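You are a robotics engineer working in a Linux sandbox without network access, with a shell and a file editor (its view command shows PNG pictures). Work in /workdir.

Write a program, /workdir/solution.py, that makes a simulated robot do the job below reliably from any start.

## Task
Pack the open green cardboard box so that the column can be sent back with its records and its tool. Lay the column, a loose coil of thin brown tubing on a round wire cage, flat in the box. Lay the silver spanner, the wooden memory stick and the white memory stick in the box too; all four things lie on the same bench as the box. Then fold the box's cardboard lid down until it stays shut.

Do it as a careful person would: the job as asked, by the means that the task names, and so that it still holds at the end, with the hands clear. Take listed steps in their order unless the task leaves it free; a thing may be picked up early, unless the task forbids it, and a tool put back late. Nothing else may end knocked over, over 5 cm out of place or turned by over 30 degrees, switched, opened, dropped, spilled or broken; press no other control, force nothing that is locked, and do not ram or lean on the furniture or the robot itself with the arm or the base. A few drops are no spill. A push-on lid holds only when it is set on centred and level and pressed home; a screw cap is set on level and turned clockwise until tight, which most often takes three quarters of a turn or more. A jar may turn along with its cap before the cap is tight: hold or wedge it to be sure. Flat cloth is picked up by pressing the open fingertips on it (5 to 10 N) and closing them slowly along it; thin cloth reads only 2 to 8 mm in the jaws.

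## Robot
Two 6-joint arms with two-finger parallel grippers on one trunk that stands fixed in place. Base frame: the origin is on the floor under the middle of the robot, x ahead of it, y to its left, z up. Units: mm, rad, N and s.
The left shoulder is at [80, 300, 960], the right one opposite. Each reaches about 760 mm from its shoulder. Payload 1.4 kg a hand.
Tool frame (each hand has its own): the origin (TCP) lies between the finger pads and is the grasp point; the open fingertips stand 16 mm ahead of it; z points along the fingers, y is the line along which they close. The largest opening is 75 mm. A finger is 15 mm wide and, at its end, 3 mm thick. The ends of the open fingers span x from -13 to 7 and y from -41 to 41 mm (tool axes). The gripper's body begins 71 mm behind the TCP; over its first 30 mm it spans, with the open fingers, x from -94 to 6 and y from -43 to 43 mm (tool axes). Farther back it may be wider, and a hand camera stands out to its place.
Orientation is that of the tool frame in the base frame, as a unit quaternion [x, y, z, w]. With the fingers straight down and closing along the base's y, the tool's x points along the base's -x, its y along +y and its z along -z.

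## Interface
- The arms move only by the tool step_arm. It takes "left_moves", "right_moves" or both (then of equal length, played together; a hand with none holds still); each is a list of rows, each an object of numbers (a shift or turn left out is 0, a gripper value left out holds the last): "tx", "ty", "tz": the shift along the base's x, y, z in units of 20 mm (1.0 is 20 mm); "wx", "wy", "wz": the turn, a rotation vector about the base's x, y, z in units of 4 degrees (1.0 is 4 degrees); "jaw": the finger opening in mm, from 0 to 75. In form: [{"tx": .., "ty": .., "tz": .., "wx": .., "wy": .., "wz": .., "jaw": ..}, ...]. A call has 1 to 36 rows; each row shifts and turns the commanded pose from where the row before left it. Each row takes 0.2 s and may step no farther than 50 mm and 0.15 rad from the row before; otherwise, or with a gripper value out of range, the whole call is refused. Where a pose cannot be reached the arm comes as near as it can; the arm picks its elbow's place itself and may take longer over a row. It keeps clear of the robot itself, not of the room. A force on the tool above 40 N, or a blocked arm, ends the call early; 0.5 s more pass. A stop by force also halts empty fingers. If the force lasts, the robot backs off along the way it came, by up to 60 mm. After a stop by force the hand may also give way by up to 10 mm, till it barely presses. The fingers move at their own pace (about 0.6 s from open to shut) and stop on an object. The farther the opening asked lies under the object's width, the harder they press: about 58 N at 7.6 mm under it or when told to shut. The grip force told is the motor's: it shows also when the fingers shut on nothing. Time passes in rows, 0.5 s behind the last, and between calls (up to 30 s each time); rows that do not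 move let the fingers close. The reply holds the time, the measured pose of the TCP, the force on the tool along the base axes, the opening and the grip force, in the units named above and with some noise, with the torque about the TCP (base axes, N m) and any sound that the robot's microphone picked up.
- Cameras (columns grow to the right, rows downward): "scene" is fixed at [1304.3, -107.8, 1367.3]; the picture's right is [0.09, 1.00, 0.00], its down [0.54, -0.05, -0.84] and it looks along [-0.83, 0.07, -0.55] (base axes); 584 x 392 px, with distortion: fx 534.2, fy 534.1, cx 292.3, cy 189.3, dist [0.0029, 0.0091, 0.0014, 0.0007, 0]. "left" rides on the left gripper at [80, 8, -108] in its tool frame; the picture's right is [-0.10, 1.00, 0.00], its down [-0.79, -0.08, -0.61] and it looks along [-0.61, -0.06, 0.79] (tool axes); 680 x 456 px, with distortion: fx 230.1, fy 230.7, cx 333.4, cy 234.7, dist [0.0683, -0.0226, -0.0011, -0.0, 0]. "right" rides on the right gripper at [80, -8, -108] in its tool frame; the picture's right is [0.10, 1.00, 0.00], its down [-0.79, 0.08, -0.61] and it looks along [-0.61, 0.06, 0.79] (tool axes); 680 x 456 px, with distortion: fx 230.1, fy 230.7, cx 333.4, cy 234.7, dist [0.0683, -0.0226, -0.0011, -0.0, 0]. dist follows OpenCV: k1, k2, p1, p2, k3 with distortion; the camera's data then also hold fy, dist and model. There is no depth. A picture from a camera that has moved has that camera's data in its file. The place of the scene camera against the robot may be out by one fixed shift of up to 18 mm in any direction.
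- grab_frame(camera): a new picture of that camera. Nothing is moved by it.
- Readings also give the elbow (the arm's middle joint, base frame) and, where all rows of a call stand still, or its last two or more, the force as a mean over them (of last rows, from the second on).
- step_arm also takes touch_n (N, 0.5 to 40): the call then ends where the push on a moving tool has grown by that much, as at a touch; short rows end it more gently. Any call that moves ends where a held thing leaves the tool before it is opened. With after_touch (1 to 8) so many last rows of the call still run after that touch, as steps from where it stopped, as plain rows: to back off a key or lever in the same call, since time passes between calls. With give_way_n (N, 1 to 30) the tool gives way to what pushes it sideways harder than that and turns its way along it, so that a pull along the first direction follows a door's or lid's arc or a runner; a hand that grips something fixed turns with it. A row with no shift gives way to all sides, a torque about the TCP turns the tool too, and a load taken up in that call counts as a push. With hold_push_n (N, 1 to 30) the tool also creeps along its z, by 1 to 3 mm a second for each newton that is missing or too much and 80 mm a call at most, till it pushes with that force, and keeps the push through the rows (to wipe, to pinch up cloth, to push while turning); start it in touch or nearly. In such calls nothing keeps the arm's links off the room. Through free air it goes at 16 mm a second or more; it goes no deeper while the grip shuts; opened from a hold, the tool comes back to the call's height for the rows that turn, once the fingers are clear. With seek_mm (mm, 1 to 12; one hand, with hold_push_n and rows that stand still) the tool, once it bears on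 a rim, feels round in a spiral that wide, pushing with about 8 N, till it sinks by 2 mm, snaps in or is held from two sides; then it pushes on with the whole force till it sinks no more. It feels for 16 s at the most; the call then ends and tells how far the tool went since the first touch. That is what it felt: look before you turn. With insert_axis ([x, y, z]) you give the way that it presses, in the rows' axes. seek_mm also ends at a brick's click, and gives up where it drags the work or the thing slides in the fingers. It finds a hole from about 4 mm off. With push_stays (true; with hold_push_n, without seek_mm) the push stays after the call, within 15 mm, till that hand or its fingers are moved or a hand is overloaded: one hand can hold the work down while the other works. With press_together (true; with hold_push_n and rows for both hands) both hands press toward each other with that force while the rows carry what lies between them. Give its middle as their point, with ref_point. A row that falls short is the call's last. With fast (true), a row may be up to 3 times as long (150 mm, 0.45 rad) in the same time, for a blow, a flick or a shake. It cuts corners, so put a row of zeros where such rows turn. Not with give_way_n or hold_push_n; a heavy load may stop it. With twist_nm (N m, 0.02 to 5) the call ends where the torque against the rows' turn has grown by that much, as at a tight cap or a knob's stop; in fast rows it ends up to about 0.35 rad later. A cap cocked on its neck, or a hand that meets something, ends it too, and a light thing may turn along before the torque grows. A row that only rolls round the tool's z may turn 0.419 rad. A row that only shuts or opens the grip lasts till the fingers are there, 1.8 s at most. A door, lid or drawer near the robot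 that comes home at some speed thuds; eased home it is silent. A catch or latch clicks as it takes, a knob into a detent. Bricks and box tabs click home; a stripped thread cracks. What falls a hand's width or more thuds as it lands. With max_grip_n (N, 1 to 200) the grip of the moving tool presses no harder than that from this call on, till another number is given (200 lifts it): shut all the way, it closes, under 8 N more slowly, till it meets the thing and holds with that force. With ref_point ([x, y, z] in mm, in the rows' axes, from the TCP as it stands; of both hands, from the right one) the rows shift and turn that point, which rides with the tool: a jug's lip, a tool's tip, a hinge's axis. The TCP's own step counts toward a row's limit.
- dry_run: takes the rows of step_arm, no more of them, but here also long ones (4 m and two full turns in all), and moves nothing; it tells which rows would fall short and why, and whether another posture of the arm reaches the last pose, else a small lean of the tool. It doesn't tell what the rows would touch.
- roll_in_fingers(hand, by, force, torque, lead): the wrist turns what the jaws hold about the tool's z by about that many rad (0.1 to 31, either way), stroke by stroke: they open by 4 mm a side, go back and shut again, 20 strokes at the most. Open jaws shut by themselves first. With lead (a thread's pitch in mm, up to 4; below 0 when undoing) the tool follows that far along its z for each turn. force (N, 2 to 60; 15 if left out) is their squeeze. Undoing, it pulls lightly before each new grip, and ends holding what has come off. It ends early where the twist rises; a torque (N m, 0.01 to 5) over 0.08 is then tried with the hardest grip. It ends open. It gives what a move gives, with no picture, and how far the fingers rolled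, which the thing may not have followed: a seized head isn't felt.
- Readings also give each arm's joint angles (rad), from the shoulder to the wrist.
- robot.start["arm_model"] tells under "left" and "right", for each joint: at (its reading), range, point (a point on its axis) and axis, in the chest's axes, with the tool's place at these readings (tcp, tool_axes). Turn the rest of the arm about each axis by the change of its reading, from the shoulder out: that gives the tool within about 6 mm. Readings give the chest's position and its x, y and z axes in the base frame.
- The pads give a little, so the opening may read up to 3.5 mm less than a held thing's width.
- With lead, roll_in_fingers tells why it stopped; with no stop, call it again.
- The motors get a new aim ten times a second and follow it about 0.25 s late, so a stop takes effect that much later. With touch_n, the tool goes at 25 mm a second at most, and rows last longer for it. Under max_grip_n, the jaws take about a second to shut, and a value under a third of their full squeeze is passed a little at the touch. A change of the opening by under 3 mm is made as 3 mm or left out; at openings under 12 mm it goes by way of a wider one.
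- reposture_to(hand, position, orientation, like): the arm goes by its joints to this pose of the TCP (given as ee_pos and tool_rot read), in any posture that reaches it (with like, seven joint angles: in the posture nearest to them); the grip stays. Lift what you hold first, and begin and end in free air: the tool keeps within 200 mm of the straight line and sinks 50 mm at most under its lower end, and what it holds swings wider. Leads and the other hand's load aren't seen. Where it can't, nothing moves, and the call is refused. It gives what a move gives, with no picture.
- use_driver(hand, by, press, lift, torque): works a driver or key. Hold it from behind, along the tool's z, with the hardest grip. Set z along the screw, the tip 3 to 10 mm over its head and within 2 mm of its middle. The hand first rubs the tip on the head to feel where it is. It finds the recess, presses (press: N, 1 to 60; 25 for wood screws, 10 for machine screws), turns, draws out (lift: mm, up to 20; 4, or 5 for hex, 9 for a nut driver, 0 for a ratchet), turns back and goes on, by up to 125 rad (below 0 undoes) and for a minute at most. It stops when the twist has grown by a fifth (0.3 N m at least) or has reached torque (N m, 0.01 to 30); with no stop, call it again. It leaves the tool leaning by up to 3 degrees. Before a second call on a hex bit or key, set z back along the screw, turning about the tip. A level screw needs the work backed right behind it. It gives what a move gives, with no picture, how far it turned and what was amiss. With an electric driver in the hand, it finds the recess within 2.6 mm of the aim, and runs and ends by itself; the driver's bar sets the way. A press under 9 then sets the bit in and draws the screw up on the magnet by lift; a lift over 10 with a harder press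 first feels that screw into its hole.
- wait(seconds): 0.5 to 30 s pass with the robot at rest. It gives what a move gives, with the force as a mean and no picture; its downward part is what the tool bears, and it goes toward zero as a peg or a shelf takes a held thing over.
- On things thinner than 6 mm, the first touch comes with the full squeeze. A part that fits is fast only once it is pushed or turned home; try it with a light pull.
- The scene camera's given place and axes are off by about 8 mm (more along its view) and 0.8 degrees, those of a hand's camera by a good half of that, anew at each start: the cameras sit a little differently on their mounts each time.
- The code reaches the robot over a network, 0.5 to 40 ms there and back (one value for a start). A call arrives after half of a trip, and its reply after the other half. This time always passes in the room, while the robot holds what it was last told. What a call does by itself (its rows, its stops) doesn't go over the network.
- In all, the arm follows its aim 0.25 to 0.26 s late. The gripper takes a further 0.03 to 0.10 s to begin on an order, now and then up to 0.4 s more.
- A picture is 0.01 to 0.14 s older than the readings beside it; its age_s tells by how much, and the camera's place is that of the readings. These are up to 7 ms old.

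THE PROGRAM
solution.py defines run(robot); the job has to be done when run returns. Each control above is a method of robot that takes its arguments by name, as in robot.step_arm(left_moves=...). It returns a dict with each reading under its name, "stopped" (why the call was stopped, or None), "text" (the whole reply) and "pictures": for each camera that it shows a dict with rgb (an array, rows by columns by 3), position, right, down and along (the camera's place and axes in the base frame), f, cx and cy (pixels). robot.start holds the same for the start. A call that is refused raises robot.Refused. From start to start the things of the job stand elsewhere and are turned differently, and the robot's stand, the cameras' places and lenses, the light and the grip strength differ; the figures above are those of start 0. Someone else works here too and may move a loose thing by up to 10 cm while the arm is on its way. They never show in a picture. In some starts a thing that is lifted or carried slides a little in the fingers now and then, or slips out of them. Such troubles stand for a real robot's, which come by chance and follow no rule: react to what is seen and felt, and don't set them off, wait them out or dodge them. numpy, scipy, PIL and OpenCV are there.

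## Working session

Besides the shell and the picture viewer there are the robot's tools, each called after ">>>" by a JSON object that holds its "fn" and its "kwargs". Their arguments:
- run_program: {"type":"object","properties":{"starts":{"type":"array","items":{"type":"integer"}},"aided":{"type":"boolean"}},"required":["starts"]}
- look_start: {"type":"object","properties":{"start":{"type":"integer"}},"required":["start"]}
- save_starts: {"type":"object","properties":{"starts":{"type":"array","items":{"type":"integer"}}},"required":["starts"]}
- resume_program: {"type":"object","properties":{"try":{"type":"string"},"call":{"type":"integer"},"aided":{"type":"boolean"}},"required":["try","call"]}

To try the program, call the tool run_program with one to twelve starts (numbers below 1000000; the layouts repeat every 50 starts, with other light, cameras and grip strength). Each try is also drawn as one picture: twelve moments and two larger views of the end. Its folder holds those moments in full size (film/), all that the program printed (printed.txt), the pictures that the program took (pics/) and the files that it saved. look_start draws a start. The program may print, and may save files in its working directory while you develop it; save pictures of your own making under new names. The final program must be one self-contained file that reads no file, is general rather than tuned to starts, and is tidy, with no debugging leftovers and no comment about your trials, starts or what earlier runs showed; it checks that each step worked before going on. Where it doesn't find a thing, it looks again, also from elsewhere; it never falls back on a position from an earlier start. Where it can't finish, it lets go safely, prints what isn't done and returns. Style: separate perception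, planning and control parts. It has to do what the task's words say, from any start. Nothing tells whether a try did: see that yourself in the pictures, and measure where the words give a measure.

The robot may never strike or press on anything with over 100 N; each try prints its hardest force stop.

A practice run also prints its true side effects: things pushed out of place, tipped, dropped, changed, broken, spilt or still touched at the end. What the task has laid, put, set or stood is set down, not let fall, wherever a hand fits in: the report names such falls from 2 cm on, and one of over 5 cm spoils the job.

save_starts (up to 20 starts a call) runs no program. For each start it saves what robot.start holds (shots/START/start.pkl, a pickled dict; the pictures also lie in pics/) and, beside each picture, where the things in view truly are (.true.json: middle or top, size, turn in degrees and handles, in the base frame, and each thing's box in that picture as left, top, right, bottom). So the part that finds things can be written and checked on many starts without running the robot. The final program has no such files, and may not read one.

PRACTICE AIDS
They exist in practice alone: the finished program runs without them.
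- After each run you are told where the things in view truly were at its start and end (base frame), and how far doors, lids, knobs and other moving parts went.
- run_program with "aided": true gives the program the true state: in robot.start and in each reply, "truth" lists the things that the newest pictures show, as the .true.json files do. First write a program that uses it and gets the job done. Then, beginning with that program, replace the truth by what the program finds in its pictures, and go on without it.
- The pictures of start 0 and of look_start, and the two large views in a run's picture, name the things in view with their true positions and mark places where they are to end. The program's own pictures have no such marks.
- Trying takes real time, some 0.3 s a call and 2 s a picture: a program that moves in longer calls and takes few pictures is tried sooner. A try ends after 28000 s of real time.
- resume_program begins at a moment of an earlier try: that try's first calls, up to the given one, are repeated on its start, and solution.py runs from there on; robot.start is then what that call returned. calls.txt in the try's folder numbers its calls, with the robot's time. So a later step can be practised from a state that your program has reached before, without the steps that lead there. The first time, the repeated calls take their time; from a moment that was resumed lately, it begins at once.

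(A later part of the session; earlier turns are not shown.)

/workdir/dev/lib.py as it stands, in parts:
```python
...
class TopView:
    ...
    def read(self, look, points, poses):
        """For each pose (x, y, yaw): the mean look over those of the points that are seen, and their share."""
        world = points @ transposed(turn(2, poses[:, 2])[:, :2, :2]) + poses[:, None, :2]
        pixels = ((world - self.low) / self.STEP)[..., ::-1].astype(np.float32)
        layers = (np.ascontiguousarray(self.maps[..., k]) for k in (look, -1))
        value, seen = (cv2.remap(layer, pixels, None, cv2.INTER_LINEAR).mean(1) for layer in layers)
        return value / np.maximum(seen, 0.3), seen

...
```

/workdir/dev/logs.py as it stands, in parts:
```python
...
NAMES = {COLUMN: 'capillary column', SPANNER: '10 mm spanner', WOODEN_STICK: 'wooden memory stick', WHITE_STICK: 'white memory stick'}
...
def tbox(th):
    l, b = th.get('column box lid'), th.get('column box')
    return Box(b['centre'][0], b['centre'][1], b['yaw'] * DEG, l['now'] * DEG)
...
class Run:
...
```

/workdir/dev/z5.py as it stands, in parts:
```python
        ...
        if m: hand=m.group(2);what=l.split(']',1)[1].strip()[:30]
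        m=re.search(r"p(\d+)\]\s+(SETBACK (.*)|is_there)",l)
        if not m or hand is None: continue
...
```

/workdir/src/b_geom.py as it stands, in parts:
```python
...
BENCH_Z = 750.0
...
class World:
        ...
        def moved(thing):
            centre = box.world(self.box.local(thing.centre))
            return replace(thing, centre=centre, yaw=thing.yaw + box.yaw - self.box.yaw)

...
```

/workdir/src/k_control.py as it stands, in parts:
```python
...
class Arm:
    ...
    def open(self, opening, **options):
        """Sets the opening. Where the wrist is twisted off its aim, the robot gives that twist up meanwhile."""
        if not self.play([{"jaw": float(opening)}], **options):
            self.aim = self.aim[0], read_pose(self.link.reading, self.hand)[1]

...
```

```bash
cd /workdir/runs/043_start232; awk '/c310 p107/{f=1} f' trace.txt | cut -c1-200 | head -70; echo; grep -n -B12 -A12 "SETBACK" ../043_start107/trace.txt | cut -c1-200; grep -n -B14 -A3 "SETBACK" ../043_start182/trace.txt | cut -c1-200
```

```text
[  470 c310 p107]    open right p [ 578.9 -401.3  858.4] miss [-1.4  0.   4.7] F [-12.8, 2.6, -1.1] jaw 17.9
[  470 c310 p107]    grip right p [ 578.9 -401.3  858.4] miss [-1.4  0.   4.7] F [-12.8, 2.6, -1.1] jaw 17.9
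[  472 c311 p107]    travel right p [ 552.7 -400.1  805.5] miss [-0.6  0.1 -0.6] F [6.5, -1.3, -0.5] jaw 17.9 clear 36 1s
[  474 c314 p107]    settle right p [ 553.4 -400.   775.3] miss [ 0.  -0.2  1.8] F [-6.4, 0.0, 2.0] jaw 17.9
[  477 c317 p107]    touch_down right p [ 553.4 -399.7  770.8] miss [ 0.2 -0.1 11.3] F [-8.7, 0.6, 6.2] jaw 17.9
[  478 c318 p107]    open right p [ 554.8 -400.6  769.5] miss [ 1.6 -0.9  9.9] F [-3.4, 0.5, 3.4] jaw 33.0
[  481 c322 p108]    plan_legs 0 [('left', array([ -62., -106.,  838.]))]
[  481 c322 p108] slide_leg left [563.4  71.4   9.9  97. ]
[  486 c323 p108]    BIGMISS right p [ 333.6 -447.7  960.5] miss [-6.5  2.5 -9.2] F [1.0, 1.2, -3.1] jaw 74.9
[  486 c323 p108]    travel right p [ 333.6 -447.7  960.5] miss [-6.5  2.5 -9.2] F [1.0, 1.2, -3.1] jaw 74.9 clear 100 5s
[  493 c325 p108]    travel left p [447.1  -2.4 877.9] miss [-2.2  0.3 -0.2] F [-4.7, 4.4, -0.6] jaw 55.6 clear 28 7s
[  493 c327 p110]    fit left ok  n88 0.98 s5 err [-0.8 -2.8 -0.5  0.5] off [-0.   0.6  0.  -1.8  0.   1.5] doubt 1.7
[  495 c328 p110]    travel left p [444.2   0.5 839.6] miss [2.3 0.  1.6] F [-2.1, 2.4, 1.4] jaw 55.6 clear 24 2s
[  496 c329 p110]    settle left p [443.1   0.2 838.4] miss [ 1.3 -0.3  0.4] F [0.0, -1.0, 2.3] jaw 55.6
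[  499 c330 p110]    open left p [441.8  -0.1 836.8] miss [ 0.  -0.6 -1.2] F [-2.6, 1.6, 1.2] jaw 2.9
[  499 c330 p110]    grip left p [441.8  -0.1 836.8] miss [ 0.  -0.6 -1.2] F [-2.6, 1.6, 1.2] jaw 2.9
[  508 c339 p110]    settle left p [519.4 -44.  837. ] miss [-1.2 -0.3 -0.9] F [-11.6, 9.6, -1.3] jaw 2.9
[  509 c340 p110]    open left p [525.  -37.9 839.5] miss [4.5 5.8 1.5] F [0.0, 0.4, 0.8] jaw 55.4
[  509 c342 p112] recover
[  514 c343 p112]    BIGMISS left p [ 587.4   82.9 1060.3] miss [5.  8.3 4.7] F [2.9, -1.2, -0.1] jaw 74.6
[  519 c344 p112]    travel left p [339.8 452.8 970.1] miss [-0.2  2.7  0.2] F [4.5, 1.9, 2.3] jaw 74.6 clear 105 10s
[  519 c344 p112] real 1054s cpu 140s

173-[  346 c209 p65] lay right
174-[  346 c210 p66]    plan_lay [56.4 -6.7] [18.6  0.2  0. ]
175-[  351 c211 p66]    travel right p [609.6   5.7 837.5] miss [-0.  -2.3 -1.6] F [-11.9, -6.0, 0.6] jaw 20.0 clear 39 4s
176-[  351 c213 p68]    fit right ok  n56 1.00 s7 err [ 0.1 -2.8 -0.6  0. ] off [ 0.7  0.2  0.5 -0.4  2.1  4. ] doubt 1.4
177-[  352 c214 p68]    BIGMISS right p [597.1  20.5 823.8] miss [ 8.7 -0.5 14.2] F [-6.1, -6.2, 3.1] jaw 20.0
178-[  352 c214 p68]    travel right p [597.1  20.5 823.8] miss [ 8.7 -0.5 14.2] F [-6.1, -6.2, 3.1] jaw 20.0 clear 36 2s
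179-[  353 c215 p68]    BIGMISS right p [599.1  23.3 815.4] miss [ 8.9  1.7 16.7] F [-6.6, -5.4, 4.2] jaw 20.0
180-[  354 c216 p68]    BIGMISS right p [600.1  25.  787.3] miss [ 6.2  2.2 10.2] F [-7.5, -5.2, 5.3] jaw 20.0
181-[  355 c217 p68]    BIGMISS right p [600.3  25.7 785.3] miss [6.4 2.9 8.2] F [-6.5, -4.4, 4.4] jaw 20.0
182-[  358 c220 p68]    settle right p [596.8  25.3 778. ] miss [2.9 2.6 0.9] F [-7.0, -5.0, 3.3] jaw 20.0
183-[  360 c223 p68]    touch_down right p [597.2  25.7 777.5] miss [ 2.1  2.5 14.3] F [-4.3, -2.8, 7.5] jaw 20.0
184-[  361 c224 p68]    open right p [593.5  24.9 770.5] miss [-1.6  1.8  7.3] F [-4.7, -3.1, 6.8] jaw 35.1
185:[  364 c227 p68] SETBACK the right arm is held up
186-[  364 c227 p68] recover
187-[  375 c232 p68]    travel right p [ 341.  -449.9  971.7] miss [1.  0.1 1.7] F [5.5, -3.0, 2.6] jaw 75.1 clear 107 8s
188-[  375 c232 p68] pack wooden memory stick
189-[  375 c234 p70]    fit left ok  n86 0.97 s1 err [-1.  -3.  -0.7 -0.1] off [-0.4  0.2  0.2 -0.5 -1.3 -3.3] doubt 2.2
190-[  375 c235 p71]    fit right ok  n119 0.97 s6 err [-1.3 -3.2 -0.7 -0.2] off [ 0.7  0.4  0.4 -0.6  1.9  4. ] doubt 2.0
191-[  375 c235 p71]    spot wooden memory stick ['s', 'l', 'r'] 0.91 [610.   28.2] err [-9.2 -2.8] yaw -180
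192-[  375 c235 p71]    spot white memory stick ['s', 'l', 'r'] 0.66 [ 573.8 -398.8] err [ 4.8 -2.4] yaw -5
193-[  386 c237 p71]    travel left p [575.7 -10.9 928.2] miss [ 0.6  2.4 -1.2] F [-9.8, 6.0, -1.8] jaw 75.1 clear 46 10s
194-[  386 c239 p73]    fit left ok  n61 1.00 s3 err [ 1.4 -2.2  0.3  0.1] off [-0.4  0.4  0.2 -0.5 -1.4 -3.3] doubt 1.6
195-[  386 c239 p73]    spot wooden memory stick ['l'] 0.93 [620.9  29.8] err [-0.4 -3.2] yaw 2
196-[  386 c239 p73] pack white memory stick
197-[  386 c241 p75]    fit left ok  n61 1.00 s1 err [ 1.2 -2.4  0.2  0.1] off [-0.4  0.5  0.2 -0.4 -1.5 -3.3] doubt 1.6
74-[  158 c89 p30] pick right spanner None
75-[  158 c89 p30]    plan_transfer 3+3 grasp [33.  12.9  0.3] 0.67 lay [-78.7 -20.3] [-103.5    0.7    4. ]
76-[  171 c91 p30]    travel left p [339.  452.3 969.9] miss [-1.   2.3 -0.1] F [3.6, 2.4, 1.6] jaw 75.0 clear 107 13s
77-[  174 c92 p30]    travel right p [ 458.8 -293.9  849.4] miss [ 0.1 -0.2 -0.5] F [-5.7, -0.1, 0.8] jaw 74.7 clear 79 3s
78-[  174 c94 p32]    fit right ok  n82 0.99 s2 err [ 0.4 -1.8 -0.4  0.4] off [ 0.2 -0.2 -0.4 -6.4  2.   0.5] doubt 1.7
79-[  174 c94 p32]    spot spanner ['r'] 0.88 [ 471.3 -276.7] err [ 0.  -2.6] yaw 1
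80-[  174 c94 p32]    plan_transfer 2+4 grasp [38.  13.   0.5] 0.54 lay [-78.6 -20.6] [-104.6    0.8    4.4]
81-[  176 c95 p32]    travel right p [ 453.7 -291.   807.2] miss [-1.6 -1.7  0.2] F [3.4, 0.0, 1.2] jaw 56.0 clear 38 3s
82-[  176 c97 p34]    fit right ok  n76 1.00 s1 err [ 0.3 -1.5 -0.4  0.4] off [ 0.2 -0.3 -0.4 -6.2  2.   0.5] doubt 1.6
83-[  176 c97 p34]    is_there [ 15.2 -14.   -0. ]
84-[  181 c101 p34]    settle right p [ 467.7 -304.8  773.1] miss [-1.5 -0.6 -0.8] F [-0.6, 0.7, 1.3] jaw 38.0
85-[  182 c103 p34]    touch_down right p [ 467.1 -303.9  767.3] miss [-2.4 -0.   6.6] F [-3.1, 0.6, 6.0] jaw 37.8
86-[  183 c104 p34]    open right p [ 471.4 -304.5  767. ] miss [ 1.9 -0.6  5.7] F [-2.5, -0.8, 5.3] jaw 0.0
87-[  183 c104 p34]    grip right p [ 471.4 -304.5  767. ] miss [ 1.9 -0.6  5.7] F [-2.5, -0.8, 5.3] jaw 0.0
88:[  183 c104 p34] SETBACK the fingers have missed the spanner
89-[  183 c104 p34] recover
90-[  189 c108 p34]    travel right p [ 340.1 -446.6  971.9] miss [-0.   3.2  1.9] F [1.7, -0.9, -1.4] jaw 75.0 clear 101 3s
91-[  189 c108 p34] pack spanner
```

```bash
cd /workdir/dev; grep -l "box has been moved" ../runs/*/printed.txt; cat > z8.py <<'E'
from logs import *
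import re,os
np.set_printoptions(precision=1,suppress=True,linewidth=200)
n_runs=0;moved={}
for f in sorted(glob.glob('/workdir/runs/0*_start*/trace.txt')):
    name=f.split('/')[-2]
    if name<'019' or not os.path.exists(f.replace('trace.txt','log.pkl')): continue
    try: log,start=pickle.load(open(f.replace('trace.txt','log.pkl'),'rb'))
    except Exception: continue
    T=open(f).read().split('\n');n_runs+=1
    ev=[(int(re.search(r'p(\d+)\]',l).group(1)),l.split(']',1)[1].strip()) for l in T if re.match(r'\[ *\d+ c\d+ p\d+\] \S',l)]
    prev=None
    for n,e in enumerate(log,1):
        if e[0]!='scene': continue
        th=e[3]
        if 'column box' not in th: continue
        cur={k:np.array(th[k]['centre'][:2]) for k in ('column box',*NAMES.values()) if k in th}
        if prev:
            last=[t for p,t in ev if p<n][-3:]
            for k in cur:
                if k in prev and np.linalg.norm(cur[k]-prev[k])>8:
                    if k=='column box':
                        if not any(t.startswith('slide_leg') for t in last[-2:]): print(name,n,'BOX',cur[k]-prev[k],[t[:25] for t in last])
                    elif abs(th[k]['centre'][2]-BENCH_Z-[K for K in NAMES if NAMES[K]==k][0].size[2]/2)<1.5 and np.linalg.norm(cur[k]-prev[k])>25: moved.setdefault(k,[]).append((name,n,round(float(np.linalg.norm(cur[k]-prev[k])))))
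        prev=cur
print(n_runs)
for k in moved: print(k,len(moved[k]),moved[k][:30])
E
OMP_NUM_THREADS=1 python z8.py
```

```text
../runs/036_start153/printed.txt
019_start50 18 BOX [19. -5.] ['pack column', 'swing_lid 1.7104226669544', 'HEARD thud']
019_start50 26 BOX [22. -5.] ['recover', 'pack column', 'swing_lid 1.7104226669544']
019_start50 34 BOX [19. -4.] ['recover', 'pack column', 'swing_lid 1.7104226669544']
019_start50 42 BOX [18. -6.] ['recover', 'pack column', 'swing_lid 1.7104226669544']
019_start50 50 BOX [18. -7.] ['recover', 'pack column', 'swing_lid 1.7104226669544']
019_start50 58 BOX [22. -7.] ['recover', 'pack column', 'swing_lid 1.7104226669544']
028_start131 86 BOX [  6. -15.] ["SHORT ['left hand out of ", 'SETBACK the left arm is h', 'shut_lid']
035_start124 90 BOX [  5. -27.] ['shut_lid', 'swing_lid 0.1047197551196', 'HEARD thud']
120
white memory stick 10 [('019_start71', 60, 80), ('019_start87', 55, 37), ('019_start87', 57, 60), ('022_start112', 69, 90), ('028_start129', 54, 61), ('028_start132', 57, 91), ('036_start159', 57, 77), ('039_start180', 56, 88), ('040_start181', 62, 52), ('040_start187', 59, 74)]
wooden memory stick 10 [('019_start73', 45, 87), ('019_start81', 51, 89), ('022_start133', 49, 54), ('024_start106', 50, 56), ('038_start163', 61, 81), ('039_start169', 48, 37), ('039_start169', 50, 47), ('040_start157', 57, 54), ('043_start139', 51, 65), ('043_start235', 47, 56)]
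capillary column 11 [('022_start111', 18, 77), ('024_start108', 21, 91), ('028_start119', 25, 86), ('035_start120', 21, 56), ('035_start124', 29, 75), ('035_start128', 18, 87), ('038_start164', 24, 83), ('038_start165', 18, 79), ('038_start168', 18, 55), ('039_start176', 20, 55), ('040_start189', 18, 88)]
10 mm spanner 18 [('022_start50', 30, 41), ('022_start50', 32, 49), ('024_start107', 49, 57), ('028_start120', 39, 86), ('035_start108', 33, 59), ('036_start152', 45, 53), ('036_start156', 38, 91), ('038_start300', 32, 65), ('039_start179', 35, 28), ('040_start158', 35, 26), ('040_start158', 37, 38), ('040_start185', 33, 32), ('040_start185', 35, 59), ('040_start186', 41, 52), ('040_start186', 48, 30), ('043_start182', 33, 33), ('043_start182', 35, 50), ('043_start236', 41, 60)]
```

```bash
cd /workdir/runs/035_start124; awk '/shut_lid/{f=1} f' trace.txt | cut -c1-220 | head -30; cd /workdir/dev; python - <<'E'
from logs import *
r=Run('035_start124')
for n in range(len(r.log)-8,len(r.log)+1):
    e=r.log[n-1];print(n,e[0],e[3]['column box']['centre'],e[3]['column box']['yaw'],e[3]['column box lid']['centre'],e[3]['column box lid']['now'])
print(r.log[0][3]['column box'])
E
python logs.py 035_start124 87 88 89 90
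```

```text
[  402 c290 p86] shut_lid
[  402 c291 p87] swing_lid 0.10471975511965978
[  402 c291 p87]    plan_swing 5 [-0.21, -0.4, 25.21, 0.21, -0.58, -0.63, 54.69, -0.38, 11.18, 0.57, -0.24, 0.08, 20.06]
[  402 c291 p87]    plan_swing 18 [0.81, 0.55, 20.98, -3.29, 0.28, 0.1, 31.55, 0.56, 10.0, -3.82, 0.32, -0.06, 18.99]
[  406 c292 p87]    BIGMISS right p [556.3  -6.9 943.5] miss [-2.6  2.3 10.6] F [7.0, 3.1, -2.1] jaw 55.8
[  414 c294 p87]    travel right p [ 340.3 -447.2  972.7] miss [0.3 2.8 2.6] F [0.5, 0.4, 0.6] jaw 74.7 clear 108 12s
[  419 c295 p87]    travel left p [ 523.9  335.1 1017.5] miss [ 2.3  2.4 -2. ] F [0.8, 0.8, 0.7] jaw 53.9 clear 29 5s
[  419 c297 p89]    fit left ok  n80 0.86 s11 err [1.2 1.7 0.2 0.1] off [ 0.3  0.5 -0.3 -0.1 -0.2  0.3] doubt 1.6
[  420 c298 p89]    travel left p [ 514.4  317.2 1015.7] miss [ 0.8  1.  -0.7] F [-0.7, 0.0, 0.7] jaw 53.9 clear 14 1s
[  426 c304 p89] HEARD thud
[  434 c309 p89]    settle left p [695.3 308.5 869.4] miss [-0.2 -0.3 -0.5] F [-7.9, -2.2, 0.9] jaw 19.5
[  443 c315 p90]    travel left p [339.5 449.  970.7] miss [-0.5 -0.9  0.6] F [6.9, 2.9, 2.0] jaw 75.0 clear 107 5s
[  443 c316 p91] real 993s cpu 208s
83 scene [577.0, 90.0, 799.0] 46.0 [519.0, 145.0, 953.0] 75.2
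84 right [577.0, 90.0, 799.0] 46.0 [519.0, 145.0, 953.0] 75.2
85 scene [628.0, 157.0, 799.0] 96.0 [546.0, 149.0, 954.0] 76.5
86 scene [628.0, 157.0, 799.0] 96.0 [546.0, 149.0, 954.0] 76.5
87 scene [628.0, 157.0, 799.0] 96.0 [546.0, 149.0, 954.0] 76.5
88 scene [628.0, 157.0, 799.0] 96.0 [546.0, 149.0, 954.0] 76.5
89 left [628.0, 157.0, 799.0] 96.0 [546.0, 149.0, 954.0] 76.5
90 scene [633.0, 130.0, 799.0] 98.0 [633.0, 130.0, 849.0] -0.0
91 scene [633.0, 130.0, 799.0] 98.0 [633.0, 130.0, 849.0] -0.0Traceback (most recent call last):
  File "<stdin>", line 5, in <module>
KeyError: 'column box'
```

View /workdir/view/s.png

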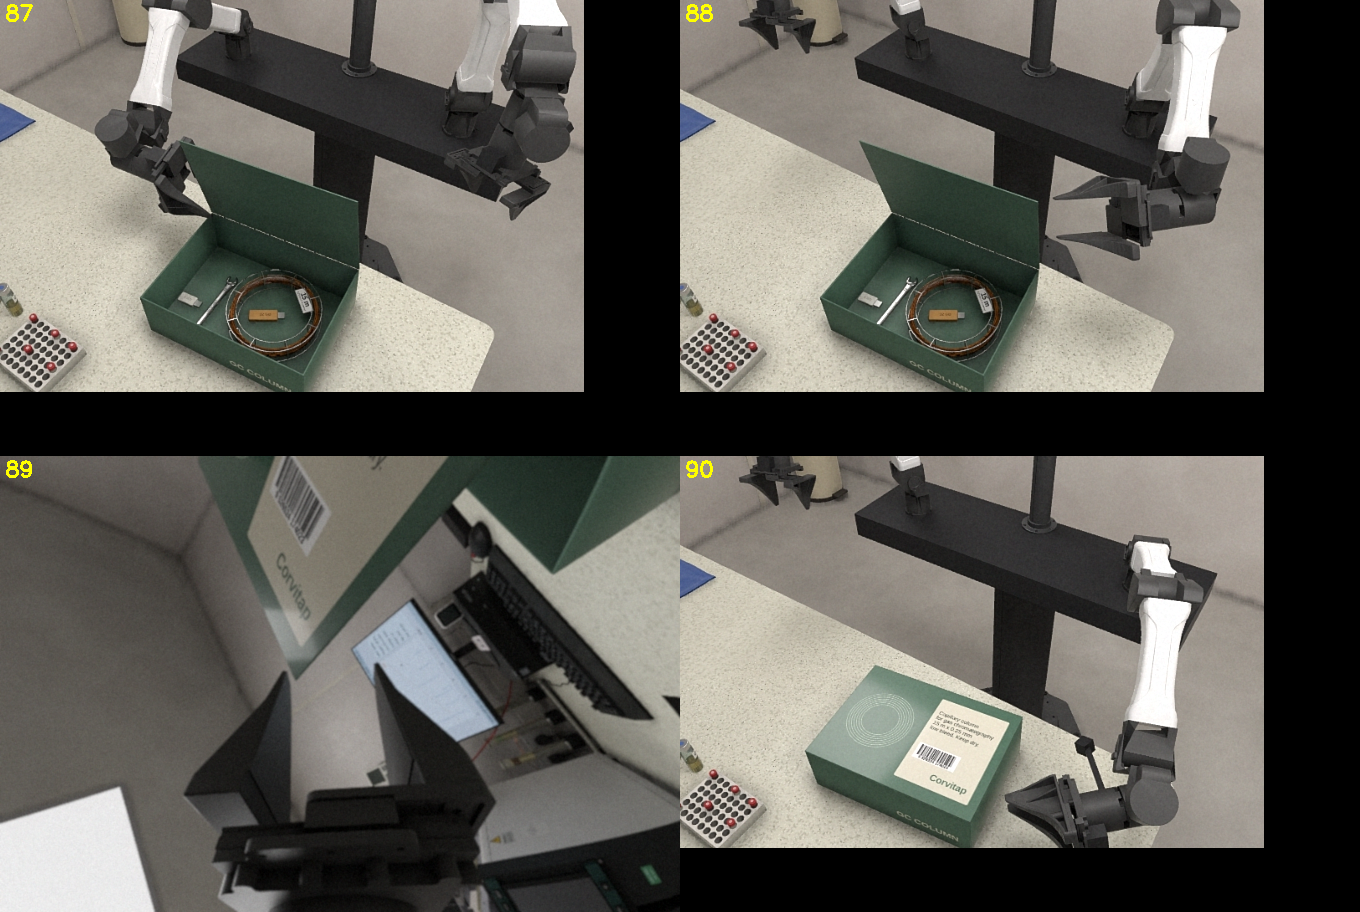

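```bash
cd /workdir/dev; cat > z9.py <<'E'
from logs import *
import re,os
np.set_printoptions(precision=1,suppress=True,linewidth=200)
H=[]
for f in sorted(glob.glob('/workdir/runs/0*_start*/trace.txt')):
    name=f.split('/')[-2]
    if name<'028' or not os.path.exists(f.replace('trace.txt','log.pkl')): continue
    T=open(f).read()
    if 'shut_lid' not in T: continue
    L=T[T.index('shut_lid'):].split('\n')
    c=lambda l:int(re.search(r' c(\d+) ',l).group(1))
    th=[c(l) for l in L[1:] if 'HEARD' in l];se=[c(l) for l in L[1:] if 'settle' in l];tr=[c(l) for l in L[1:] if 'travel' in l and se and c(l)<se[0]]
    ps=[l.split('plan_swing')[1] for l in L if 'plan_swing' in l][:2]
    if not se: continue
    log,start=pickle.load(open(f.replace('trace.txt','log.pkl'),'rb'))
    n=int(re.search(r'p(\d+)\]',L[1]).group(1))
    b0=np.array(log[n-1][3]['column box']['centre'][:2]);b1=np.array(log[-1][3]['column box lid']['centre'][:2])
    first=[e[3]['column box'] for e in log if 'column box' in e[3]][0]
    best=min(ps,key=lambda s:float(s.split()[0]))
    d=th[0]-se[0] if th else None
    H.append((d,np.linalg.norm(b1-b0),np.linalg.norm(b1-first['centre'][:2])))
    if d is None or d<0 or np.linalg.norm(b1-b0)>6: print(name,'thud-settle',d,'of',se[0]-tr[-1],'moved',b1-b0,'yaw',first['yaw'],best)
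print(len(H),np.unique([h[0] for h in H if h[0] is not None],return_counts=True),np.percentile([h[1] for h in H],[50,90,100]),np.sort([h[2] for h in H])[-8:])
E
OMP_NUM_THREADS=1 python z9.py
```

```text
035_start124 thud-settle -5 of 11 moved [  5. -27.] yaw 97.0  5 [-0.21, -0.4, 25.21, 0.21, -0.58, -0.63, 54.69, -0.38, 11.18, 0.57, -0.24, 0.08, 20.06]
81 (array([-5,  2,  3]), array([ 1, 71,  9])) [ 0.   1.4 27.5] [ 5.   5.   5.4  5.4  6.3  6.7 10.  29.2]
```

```bash
cd /workdir; ls; ls runs | tail -5; wc -l src/*.py; cat src/m_job.py
```

```text
dev
pics
runs
shots
solution.py
src
src_036
src_040
src_before_tidy
start0
view
045_start232
046_start232
047_start232
048_start177
049_start303
    17 src/a_head.py
   291 src/b_geom.py
   294 src/c_view.py
   132 src/d1_track.py
   263 src/d2_things.py
    88 src/d4_eyes.py
    86 src/e_clear.py
   108 src/f_path.py
   198 src/g_grasp.py
    94 src/h_lid.py
   133 src/i_stage.py
    31 src/j_look.py
   179 src/k_control.py
   423 src/m_job.py
  2337 total
# ======================================================================================
# The job
# ======================================================================================

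ATTEMPTS = 6
WALL_GRIP_FORCE, EMPTY_JAW = 30.0, 1.2
MOVED_AT_MOST = 120.0                   # so far from where it was last seen is a thing looked for first
PLAIN_LIKENESS = 0.58                   # what is seen less plainly gets a close look before the box is moved for it
HOPELESS = 70.0                         # the cost of a stage from which on the hand does not fit in
SIDES, OTHER = {"left": 1, "right": -1}, {"left": "right", "right": "left"}
SEEK_ORDER = (COLUMN, WOODEN_STICK, SPANNER, WHITE_STICK)       # the plainest first: what is known is not mistaken
LOOKOUTS = ((420, 130), (620, 330), (400, 400), (680, 130), (560, 500))     # x, and y toward the hand's side
WHOLE_HAND = np.array([(-10, 0, -15, 45), (-44, 0, -80, 65), (-44, 0, -150, 45), (70, 0, -114, 35)], float)


class Unfinished(Exception):
    """The job cannot be finished."""


class Job:
    def __init__(self, robot):
        self.rng = np.random.default_rng(0)
        self.link, self.eyes = Link(robot), Eyes(robot.start)
        self.arms = {hand: Arm(hand, self.link, self.eyes.calibration) for hand in HANDS}
        self.front = 500.0                      # the x of the bench's edge; beyond the hands until it is seen
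        self.things, self.loads = {}, {}        # things that lie somewhere, by kind; things that are held, by hand
        self.mistaken = []                      # things that a close look did not find
        self.left_in_box = {}                   # for kinds that left the fingers in the box: whether they were set down
        self.handled = []                       # poses that the box may have come to since a hand last handled it
        self.way_home = np.zeros(4)             # what has to be added to the box's pose to undo its slides
        self.to_do = [f"the {kind.name} is not in the box" for kind in KINDS] + ["the lid is not shut"]
        self.remarks = []

    def run(self):
        self.persist(self.survey)
        for kind in KINDS[1:]:
            if kind not in self.things or self.things[kind].likeness < PLAIN_LIKENESS:
                self.persist(self.locate, kind)
        for kind in KINDS:
            self.persist(self.pack, kind)
            self.to_do.pop(0)
        self.persist(self.put_box_back)
        self.persist(self.shut_lid)
        self.to_do.pop(0)

    def give_up(self):
        """Leaves nothing in the hands, the box in its place and the arms out of the way."""
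        for step in (self.put_load_back, self.put_box_back):
            with suppress(Unfinished):
                self.persist(step)
        self.recover()

    def persist(self, step, *arguments):
        for _ in range(ATTEMPTS):
            try:
                return step(*arguments)
            except (Setback, ValueError) as setback:        # the latter from a fit or a plan that had nothing to go on
                reason = str(setback)
                print("Setback:", reason)
                self.recover()
        raise Unfinished(reason)

    # ---- what is where

    @property
    def box(self):
        return self.eyes.box

    @property
    def kinematics(self):
        return {hand: arm.kinematics for hand, arm in self.arms.items()}

    @property
    def world(self):
        return World(self.box, list(self.things.values()), self.front, Box(*astuple(self.box) + self.way_home))

    def body(self, hand, *jaws):
        other, load = self.arms[OTHER[hand]], self.loads.get(hand)
        other_balls = arm_balls(other.kinematics, other.angles, WHOLE_HAND)
        return Body(self.arms[hand].kinematics, self.world, jaws, load and load.balls, other_balls)

    def view(self, camera, picture=None):
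        loads = {hand: load.balls for hand, load in self.loads.items()}
        return self.eyes.view(camera, picture or self.link.picture(camera), self.link.reading, loads)

    def look_at_scene(self):
        """A view from the fixed camera, by which the box is followed."""
        view, before = self.view("scene"), self.world
        if not self.eyes.track_box(view, self.handled):
            raise Setback("the box is not to be seen")
        if self.handled:
            self.way_home[:3] += np.subtract(astuple(before.box), astuple(self.box))[:3]
        self.things, self.handled = {thing.kind: thing for thing in before.with_box(self.box).things}, []
        return view

    def look_from(self, hand):
        view = self.view(hand)
        self.eyes.follow_box(view)
        return view

    def spot(self, kind, views, area):
        """Looks for a thing in views; whether it was found."""
        world = self.world.without(kind)
        world.things += [thing for thing in self.mistaken if thing.kind is kind]
        thing = find_thing(kind, views, world, area, self.rng)
        if thing is not None:
            self.things[kind] = thing
        return thing is not None

    def spot_near(self, kind, views, reach):
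        return self.spot(kind, views, around(self.things[kind].centre, reach + kind.size[0] / 2))

    def survey(self):
        """Finds the box, learns from it how the arms and cameras truly stand, and finds the things."""
        views, first = [self.view(hand) for hand in HANDS], {hand: arm.angles for hand, arm in self.arms.items()}
        for hand in HANDS:
            self.park(hand)
        views.insert(0, self.look_at_scene())
        for view in views[1:]:
            self.eyes.follow_box(view)
        self.front = bench_front(views, self.box)
        for hand, arm in self.arms.items():
            earlier = [first[hand]]
            while len(earlier) < 3 or (len(earlier) < 6 and self.eyes.calibration.doubt(hand, arm.read_angles) > 2.5):
                points = self.box.world(corners(*[(-half, half) for half in BOX_HALF], [RIM_Z + 8]))
                views.append(self.peer(hand, points, 330, 30 * DEG, earlier=earlier))
                earlier.append(arm.angles)
            self.park(hand)
        views[0] = self.look_at_scene()
        for view in views:
            view.pose = self.eyes.calibration.camera_pose(view)
        self.front = bench_front(views, self.box)
        for kind in SEEK_ORDER:
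            self.spot(kind, views, work_area(self.front))

    def peer(self, hand, points, distance, steepness=55 * DEG, near=None, earlier=()):
        """Brings a hand's camera to where it sees the points, and gives its view."""
        arm, calibration = self.arms[hand], self.eyes.calibration
        self.park(OTHER[hand])
        mount, near = calibration.mount(hand, calibration.mean), arm.angles if near is None else near
        goal = plan_look(self.body(hand, WIDE_OPEN), mount, points, distance, steepness, near, earlier, self.rng)
        self.travel(hand, goal, WIDE_OPEN)
        self.look_at_scene()
        return self.look_from(hand)

    def inspect(self, kind, reach, hand=None, near=None):
        """Whether a close look, or one from another side, finds a thing within reach of where it should be."""
        thing, earlier = self.things[kind], []
        hand = hand or ("left" if thing.centre[1] > 0 else "right")
        points = thing_balls(kind)[:, :3] @ thing.frame[1].T + thing.centre + 5 * UP
        for distance in (170, 220):
            view = self.peer(hand, points, distance + kind.size[0] / 3, near=near, earlier=earlier)
            if self.spot_near(kind, [view], reach):
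                return True
            earlier.append(self.arms[hand].angles)
        self.mistaken.append(self.things.pop(kind))
        return False

    def seek(self, kind):
        """Whether a thing is found: near where it was, else anywhere on the bench, else by a look from other places."""
        views = [self.look_at_scene()] + [self.look_from(hand) for hand in HANDS]
        known = [each for each in SEEK_ORDER if each in self.things]
        loose = [each for each in known if each is kind or not self.box.holds(self.things[each].centre)]
        seen = [each for each in loose if self.spot_near(each, views, MOVED_AT_MOST)]
        if kind in seen or (kind in known and self.inspect(kind, MOVED_AT_MOST)):
            return True
        if self.spot(kind, views, work_area(self.front)):
            return True
        for hand in sorted(HANDS, reverse=kind is not COLUMN):
            for x, y in ((self.box.x, self.box.y * SIDES[hand]), *LOOKOUTS):
                points = corners((x - 50, x + 50), np.array([y - 50, y + 50]) * SIDES[hand], [FLOOR_Z + 5])
                if self.spot(kind, [self.peer(hand, points, 260)], work_area(self.front)):
                    return True
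        self.mistaken.clear()
        return False

    def locate(self, kind):
        """Makes sure where a thing lies, so that neither a hand nor the box runs into it."""
        if not (self.seek(kind) and self.inspect(kind, 40)):
            raise Setback(f"the {kind.name} is not to be found")

    # ---- moving about

    def travel(self, hand, goal, jaw=None, halt=False):
        """Brings an arm to joint angles, or with halt to the last roomy place before them; jaw is set on the way."""
        arm = self.arms[hand]
        body = self.body(hand, arm.jaw, jaw or arm.jaw)
        path = plan_path(body, arm.goal, goal, self.rng)
        if path is None:
            raise Setback(f"there is no free way for the {hand} arm")
        path = resample(path, 5)[1:]
        gaps = body.clearance(path)
        if halt:
            roomy = (gaps >= min(gaps.max(), 28)) & (arm.kinematics.forward(path)[0][:, 2] > RIM_Z - 10)
            path, gaps = (values[:np.flatnonzero(roomy).max(initial=0) + 1] for values in (path, gaps))
        jaws = None if jaw is None else np.where(np.arange(len(path)) < np.argmax(np.minimum(gaps, 50)), arm.jaw, jaw)
        arm.follow(path, np.clip(0.55 * ndimage.minimum_filter1d(gaps, 5), SLOW, FAST), jaws)

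    def reach(self, hand, pose, jaw=None, halt=False):
        """Brings a hand to a pose, with the other one out of its way."""
        self.park(OTHER[hand])
        goal, room = self.arms[hand].kinematics.solve(*pose)
        if room < -0.02:
            raise Setback(f"a place is out of the {hand} arm's reach")
        self.travel(hand, goal, jaw, halt)

    def approach(self, hand, pose, jaw=None):
        """Brings a hand near to a pose at the box, makes sure that the box has stayed, and gives the views."""
        before = self.box
        self.reach(hand, pose, jaw, halt=True)
        views = [self.look_at_scene(), self.look_from(hand)]
        if np.any(np.abs(np.subtract(astuple(before), astuple(self.box))) > [12, 12, 4 * DEG, 5 * DEG]):
            raise Setback("the box has been moved")
        return views

    def park(self, hand):
        arm, side = self.arms[hand], SIDES[hand]
        goal = arm.kinematics.inverse(np.array([340.0, 450 * side, 970]), tool_rotation(-0.35 * side, 0.25))[0]
        if sweep(goal - arm.goal) > 60:
            self.travel(hand, goal, None if hand in self.loads else WIDE_OPEN)

    def recover(self):
        """After a setback: notes what has left the fingers, and gets the empty hands out of the way."""
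        for hand, arm in self.arms.items():
            with suppress(Setback):
                if hand in self.loads:          # fingers that have just lost their load are still shutting
                    arm.grip(self.loads[hand].kind.grip_force)
                    if arm.jaw < EMPTY_JAW:
                        self.release(hand)
                if arm.pose[0][2] < FLOOR_Z + CAGE_HEIGHT + 2 * FINGER_TIP:
                    arm.glide(hover(arm.goal_pose))
                if hand not in self.loads:
                    self.park(hand)

    # ---- the things

    def pack(self, kind):
        """Gets a thing to lie in the box, from wherever it is. One that fell in is laid anew if it can be taken."""
        if not self.loads:
            if not self.seek(kind):
                if kind in self.left_in_box:
                    return self.remarks.append(f"The {kind.name} went into the box, but it is hidden there.")
                raise Setback(f"the {kind.name} is not to be found")
            inside = self.box.holds(self.things[kind].centre)
            if inside and self.left_in_box.get(kind):
                return self.check_packed(kind)
            self.check_open()
            if (inside or self.things[kind].likeness < PLAIN_LIKENESS) and not self.inspect(kind, 40):
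                raise Setback(f"the {kind.name} is not where it was seen")
            slots = column_slots(self.kinematics, self.world, self.rng) if kind is COLUMN else {None: 0}
            stage = plan_stage(self.kinematics, self.world, kind, slots, self.rng)
            if inside and stage.cost > HOPELESS:
                return self.remarks.append(f"The {kind.name} fell into the box and lies where no hand fits in.")
            if stage.box.lid > self.box.lid + 5 * DEG:
                self.swing_lid(stage.box.lid)
            self.slide_box(stage.box)
            self.pick(stage.hand, kind, stage.slot)
        hand, = self.loads
        self.lay(hand)
        return self.check_packed(kind, hand)

    def check_open(self):
        if self.box.shut:
            raise Unfinished("the lid has fallen shut")

    def check_packed(self, kind, hand=None):
        if not (self.inspect(kind, 40, hand) and self.box.holds(self.things[kind].centre)):
            raise Setback(f"the {kind.name} is not seen lying in the box")

    def release(self, hand, set_down=False):
        """Opens the fingers, and takes their load to lie below where it last was."""
        arm, load = self.arms[hand], self.loads.pop(hand)
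        centre, rot = chained(arm.pose, load.hold)
        inside = self.box.holds(centre)
        centre[2] = (FLOOR_Z if inside else BENCH_Z) + load.kind.size[2] / 2
        self.things[load.kind] = Thing(load.kind, centre, np.arctan2(rot[1, 0], rot[0, 0]))
        self.left_in_box.pop(load.kind, None)
        if inside:
            self.left_in_box[load.kind] = set_down
        arm.open(min(max(arm.jaw, load.kind.grip_width) + RELEASE, WIDE_OPEN))

    def aim_at(self, hand, kind, slot):
        """Brings the open hand over a thing and makes sure that it still lies there; gives the plan for it."""
        kinematics = self.arms[hand].kinematics
        plan = first = plan_transfer(kinematics, self.world, kind, self.rng, slot)
        for again in (False, True):
            before = self.things[kind]
            if not self.inspect(kind, 110, hand, kinematics.inverse(*hover(grasp_pose(before, plan.grasp)[0], 2))[0]):
                raise Setback(f"the {kind.name} is not where it was seen")
            thing = self.things[kind]
            plan = plan_transfer(kinematics, self.world, kind, self.rng, slot, plan)
            if plan.cost > first.cost + 15:
                raise Setback(f"the {kind.name} lies less handily than it did")
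            self.reach(hand, hover(grasp_pose(thing, plan.grasp)[0]), grasp_opening(thing, plan.grasp))
            views = [self.look_at_scene(), self.look_from(hand)]
            error = misplacement(thing, views, self.world.without(kind), self.rng)
            if error is not None:
                across = turn(2, plan.grasp[0] - grasp_skew(thing, plan.grasp))[:, 1]   # this is seen best from here
                self.things[kind] = replace(thing, centre=thing.centre + across * (across @ error))
            if error is not None or (again and np.linalg.norm(thing.centre - before.centre) < 10):
                return plan
        raise Setback(f"the {kind.name} keeps being moved")

    def pick(self, hand, kind, slot):
        arm, plan = self.arms[hand], self.aim_at(hand, kind, slot)
        pose, hold = grasp_pose(self.things[kind], plan.grasp)
        arm.glide(hover(pose))
        if kind is COLUMN:
            arm.glide(pose)
            arm.settle()
        else:
            arm.touch_down(pose, 6)
        arm.grip(kind.grip_force)
        if arm.jaw < EMPTY_JAW:
            raise Setback(f"the fingers have missed the {kind.name}")
        self.loads[hand] = Load(kind, hold, pose, plan.lay, slot)
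        del self.things[kind]
        if not 0.7 * kind.grip_width < arm.jaw < kind.grip_width + 5:
            self.release(hand)
            raise Setback(f"the fingers have not got a good hold of the {kind.name}")
        arm.glide(hover(pose), 8)
        self.check_grip(hand)

    def check_grip(self, hand):
        if self.arms[hand].jaw < EMPTY_JAW:
            raise Setback(f"the {self.loads[hand].kind.name} has slipped out")

    def lay(self, hand):
        arm, load = self.arms[hand], self.loads[hand]
        self.look_at_scene()
        self.check_open()
        load.lay = plan_lay(arm.kinematics, self.world, load, self.rng)
        views = self.approach(hand, hover(lay_pose(self.box, load.kind, load.hold, load.lay)[0]))
        self.check_grip(hand)
        if load.kind is COLUMN:
            load.hold = column_hold(views, arm.pose, load.hold)
            load.lay = plan_lay(arm.kinematics, self.world, load, self.rng)
        load.tried += (load.lay,)
        self.set_down(hand, lay_pose(self.box, load.kind, load.hold, load.lay)[0])

    def set_down(self, hand, pose):
        arm = self.arms[hand]
        self.reach(hand, hover(pose))
        self.check_grip(hand)
        arm.touch_down(pose, 3)
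        self.release(hand, set_down=arm.jaw > EMPTY_JAW)
        arm.glide(hover(pose))

    def put_load_back(self):
        for hand, load in list(self.loads.items()):
            self.set_down(hand, load.source)

    # ---- the box and its lid

    def slide_box(self, goal):
        if np.hypot(goal.x - self.box.x, goal.y - self.box.y) > 15 or abs(goal.yaw - self.box.yaw) > 5 * DEG:
            for leg in plan_legs(self.kinematics, self.world, goal, self.rng)[0]:
                self.slide_leg(*leg)

    def slide_leg(self, hand, grip, goal):
        arm, before = self.arms[hand], self.box
        self.approach(hand, chained(self.box.frame, grip), SLIDE_OPENING)
        self.reach(hand, chained(self.box.frame, grip), SLIDE_OPENING)
        arm.settle()
        try:
            arm.grip(WALL_GRIP_FORCE)
            frames = [between(self.box, goal, share).frame for share in np.linspace(0, 1, 30)[1:]]
            arm.follow(arm.kinematics.inverse(*chained(tuple(map(np.array, zip(*frames))), grip))[0], SLOW)
            arm.settle()
        finally:
            arm.open(SLIDE_OPENING)
            self.handled = [between(before, replace(goal, lid=before.lid), share) for share in (1, 0.5, 0)]
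            self.look_at_scene()
        if np.hypot(goal.x - self.box.x, goal.y - self.box.y) > 30 or abs(goal.yaw - self.box.yaw) > 12 * DEG:
            raise Setback("the box has not come along")

    def put_box_back(self):
        for _ in range(3):
            self.look_at_scene()
            if np.hypot(*self.way_home[:2]) < 30 and abs(self.way_home[2]) < 15 * DEG:
                return
            self.slide_box(self.world.home)
        raise Setback("the box does not go back to its place")

    def swing_lid(self, angle):
        before = self.box
        plans = {hand: plan_swing(arm.kinematics, self.world, angle, self.rng) for hand, arm in self.arms.items()}
        hand = min(plans, key=lambda each: plans[each][1])
        arm, choice = self.arms[hand], plans[hand][0]
        _, pose, jaw = swing_steps(self.box, angle, choice, 2)[0]
        self.approach(hand, backed_off(pose), jaw)
        _, poses, jaws = zip(*swing_steps(self.box, angle, choice, 40))
        self.reach(hand, backed_off(poses[0]), jaw)
        try:
            arm.glide(poses[0])
            arm.follow(arm.kinematics.inverse(*map(np.array, zip(*poses)))[0], 9, jaws)
            arm.settle()
        finally:
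            arm.glide(backed_off(arm.goal_pose))
            self.handled = [replace(before, lid=angle if angle > before.lid else 0), before]
            self.look_at_scene()
        if abs(self.box.lid - angle) > 12 * DEG:
            raise Setback("the lid has not come along")

    def shut_lid(self):
        self.look_at_scene()
        if not self.box.shut:
            self.swing_lid(LID_LET_GO)
        for hand in HANDS:
            self.park(hand)
        self.look_at_scene()
        if self.box.lid > 4 * DEG:
            raise Setback("the lid stands ajar")


def run(robot):
    job = Job(robot)
    try:
        job.run()
        print("The box is packed and shut.", *job.remarks)
    except Unfinished as reason:
        job.give_up()
        print(f"Not finished, as {reason}:", "; ".join(job.to_do))
```

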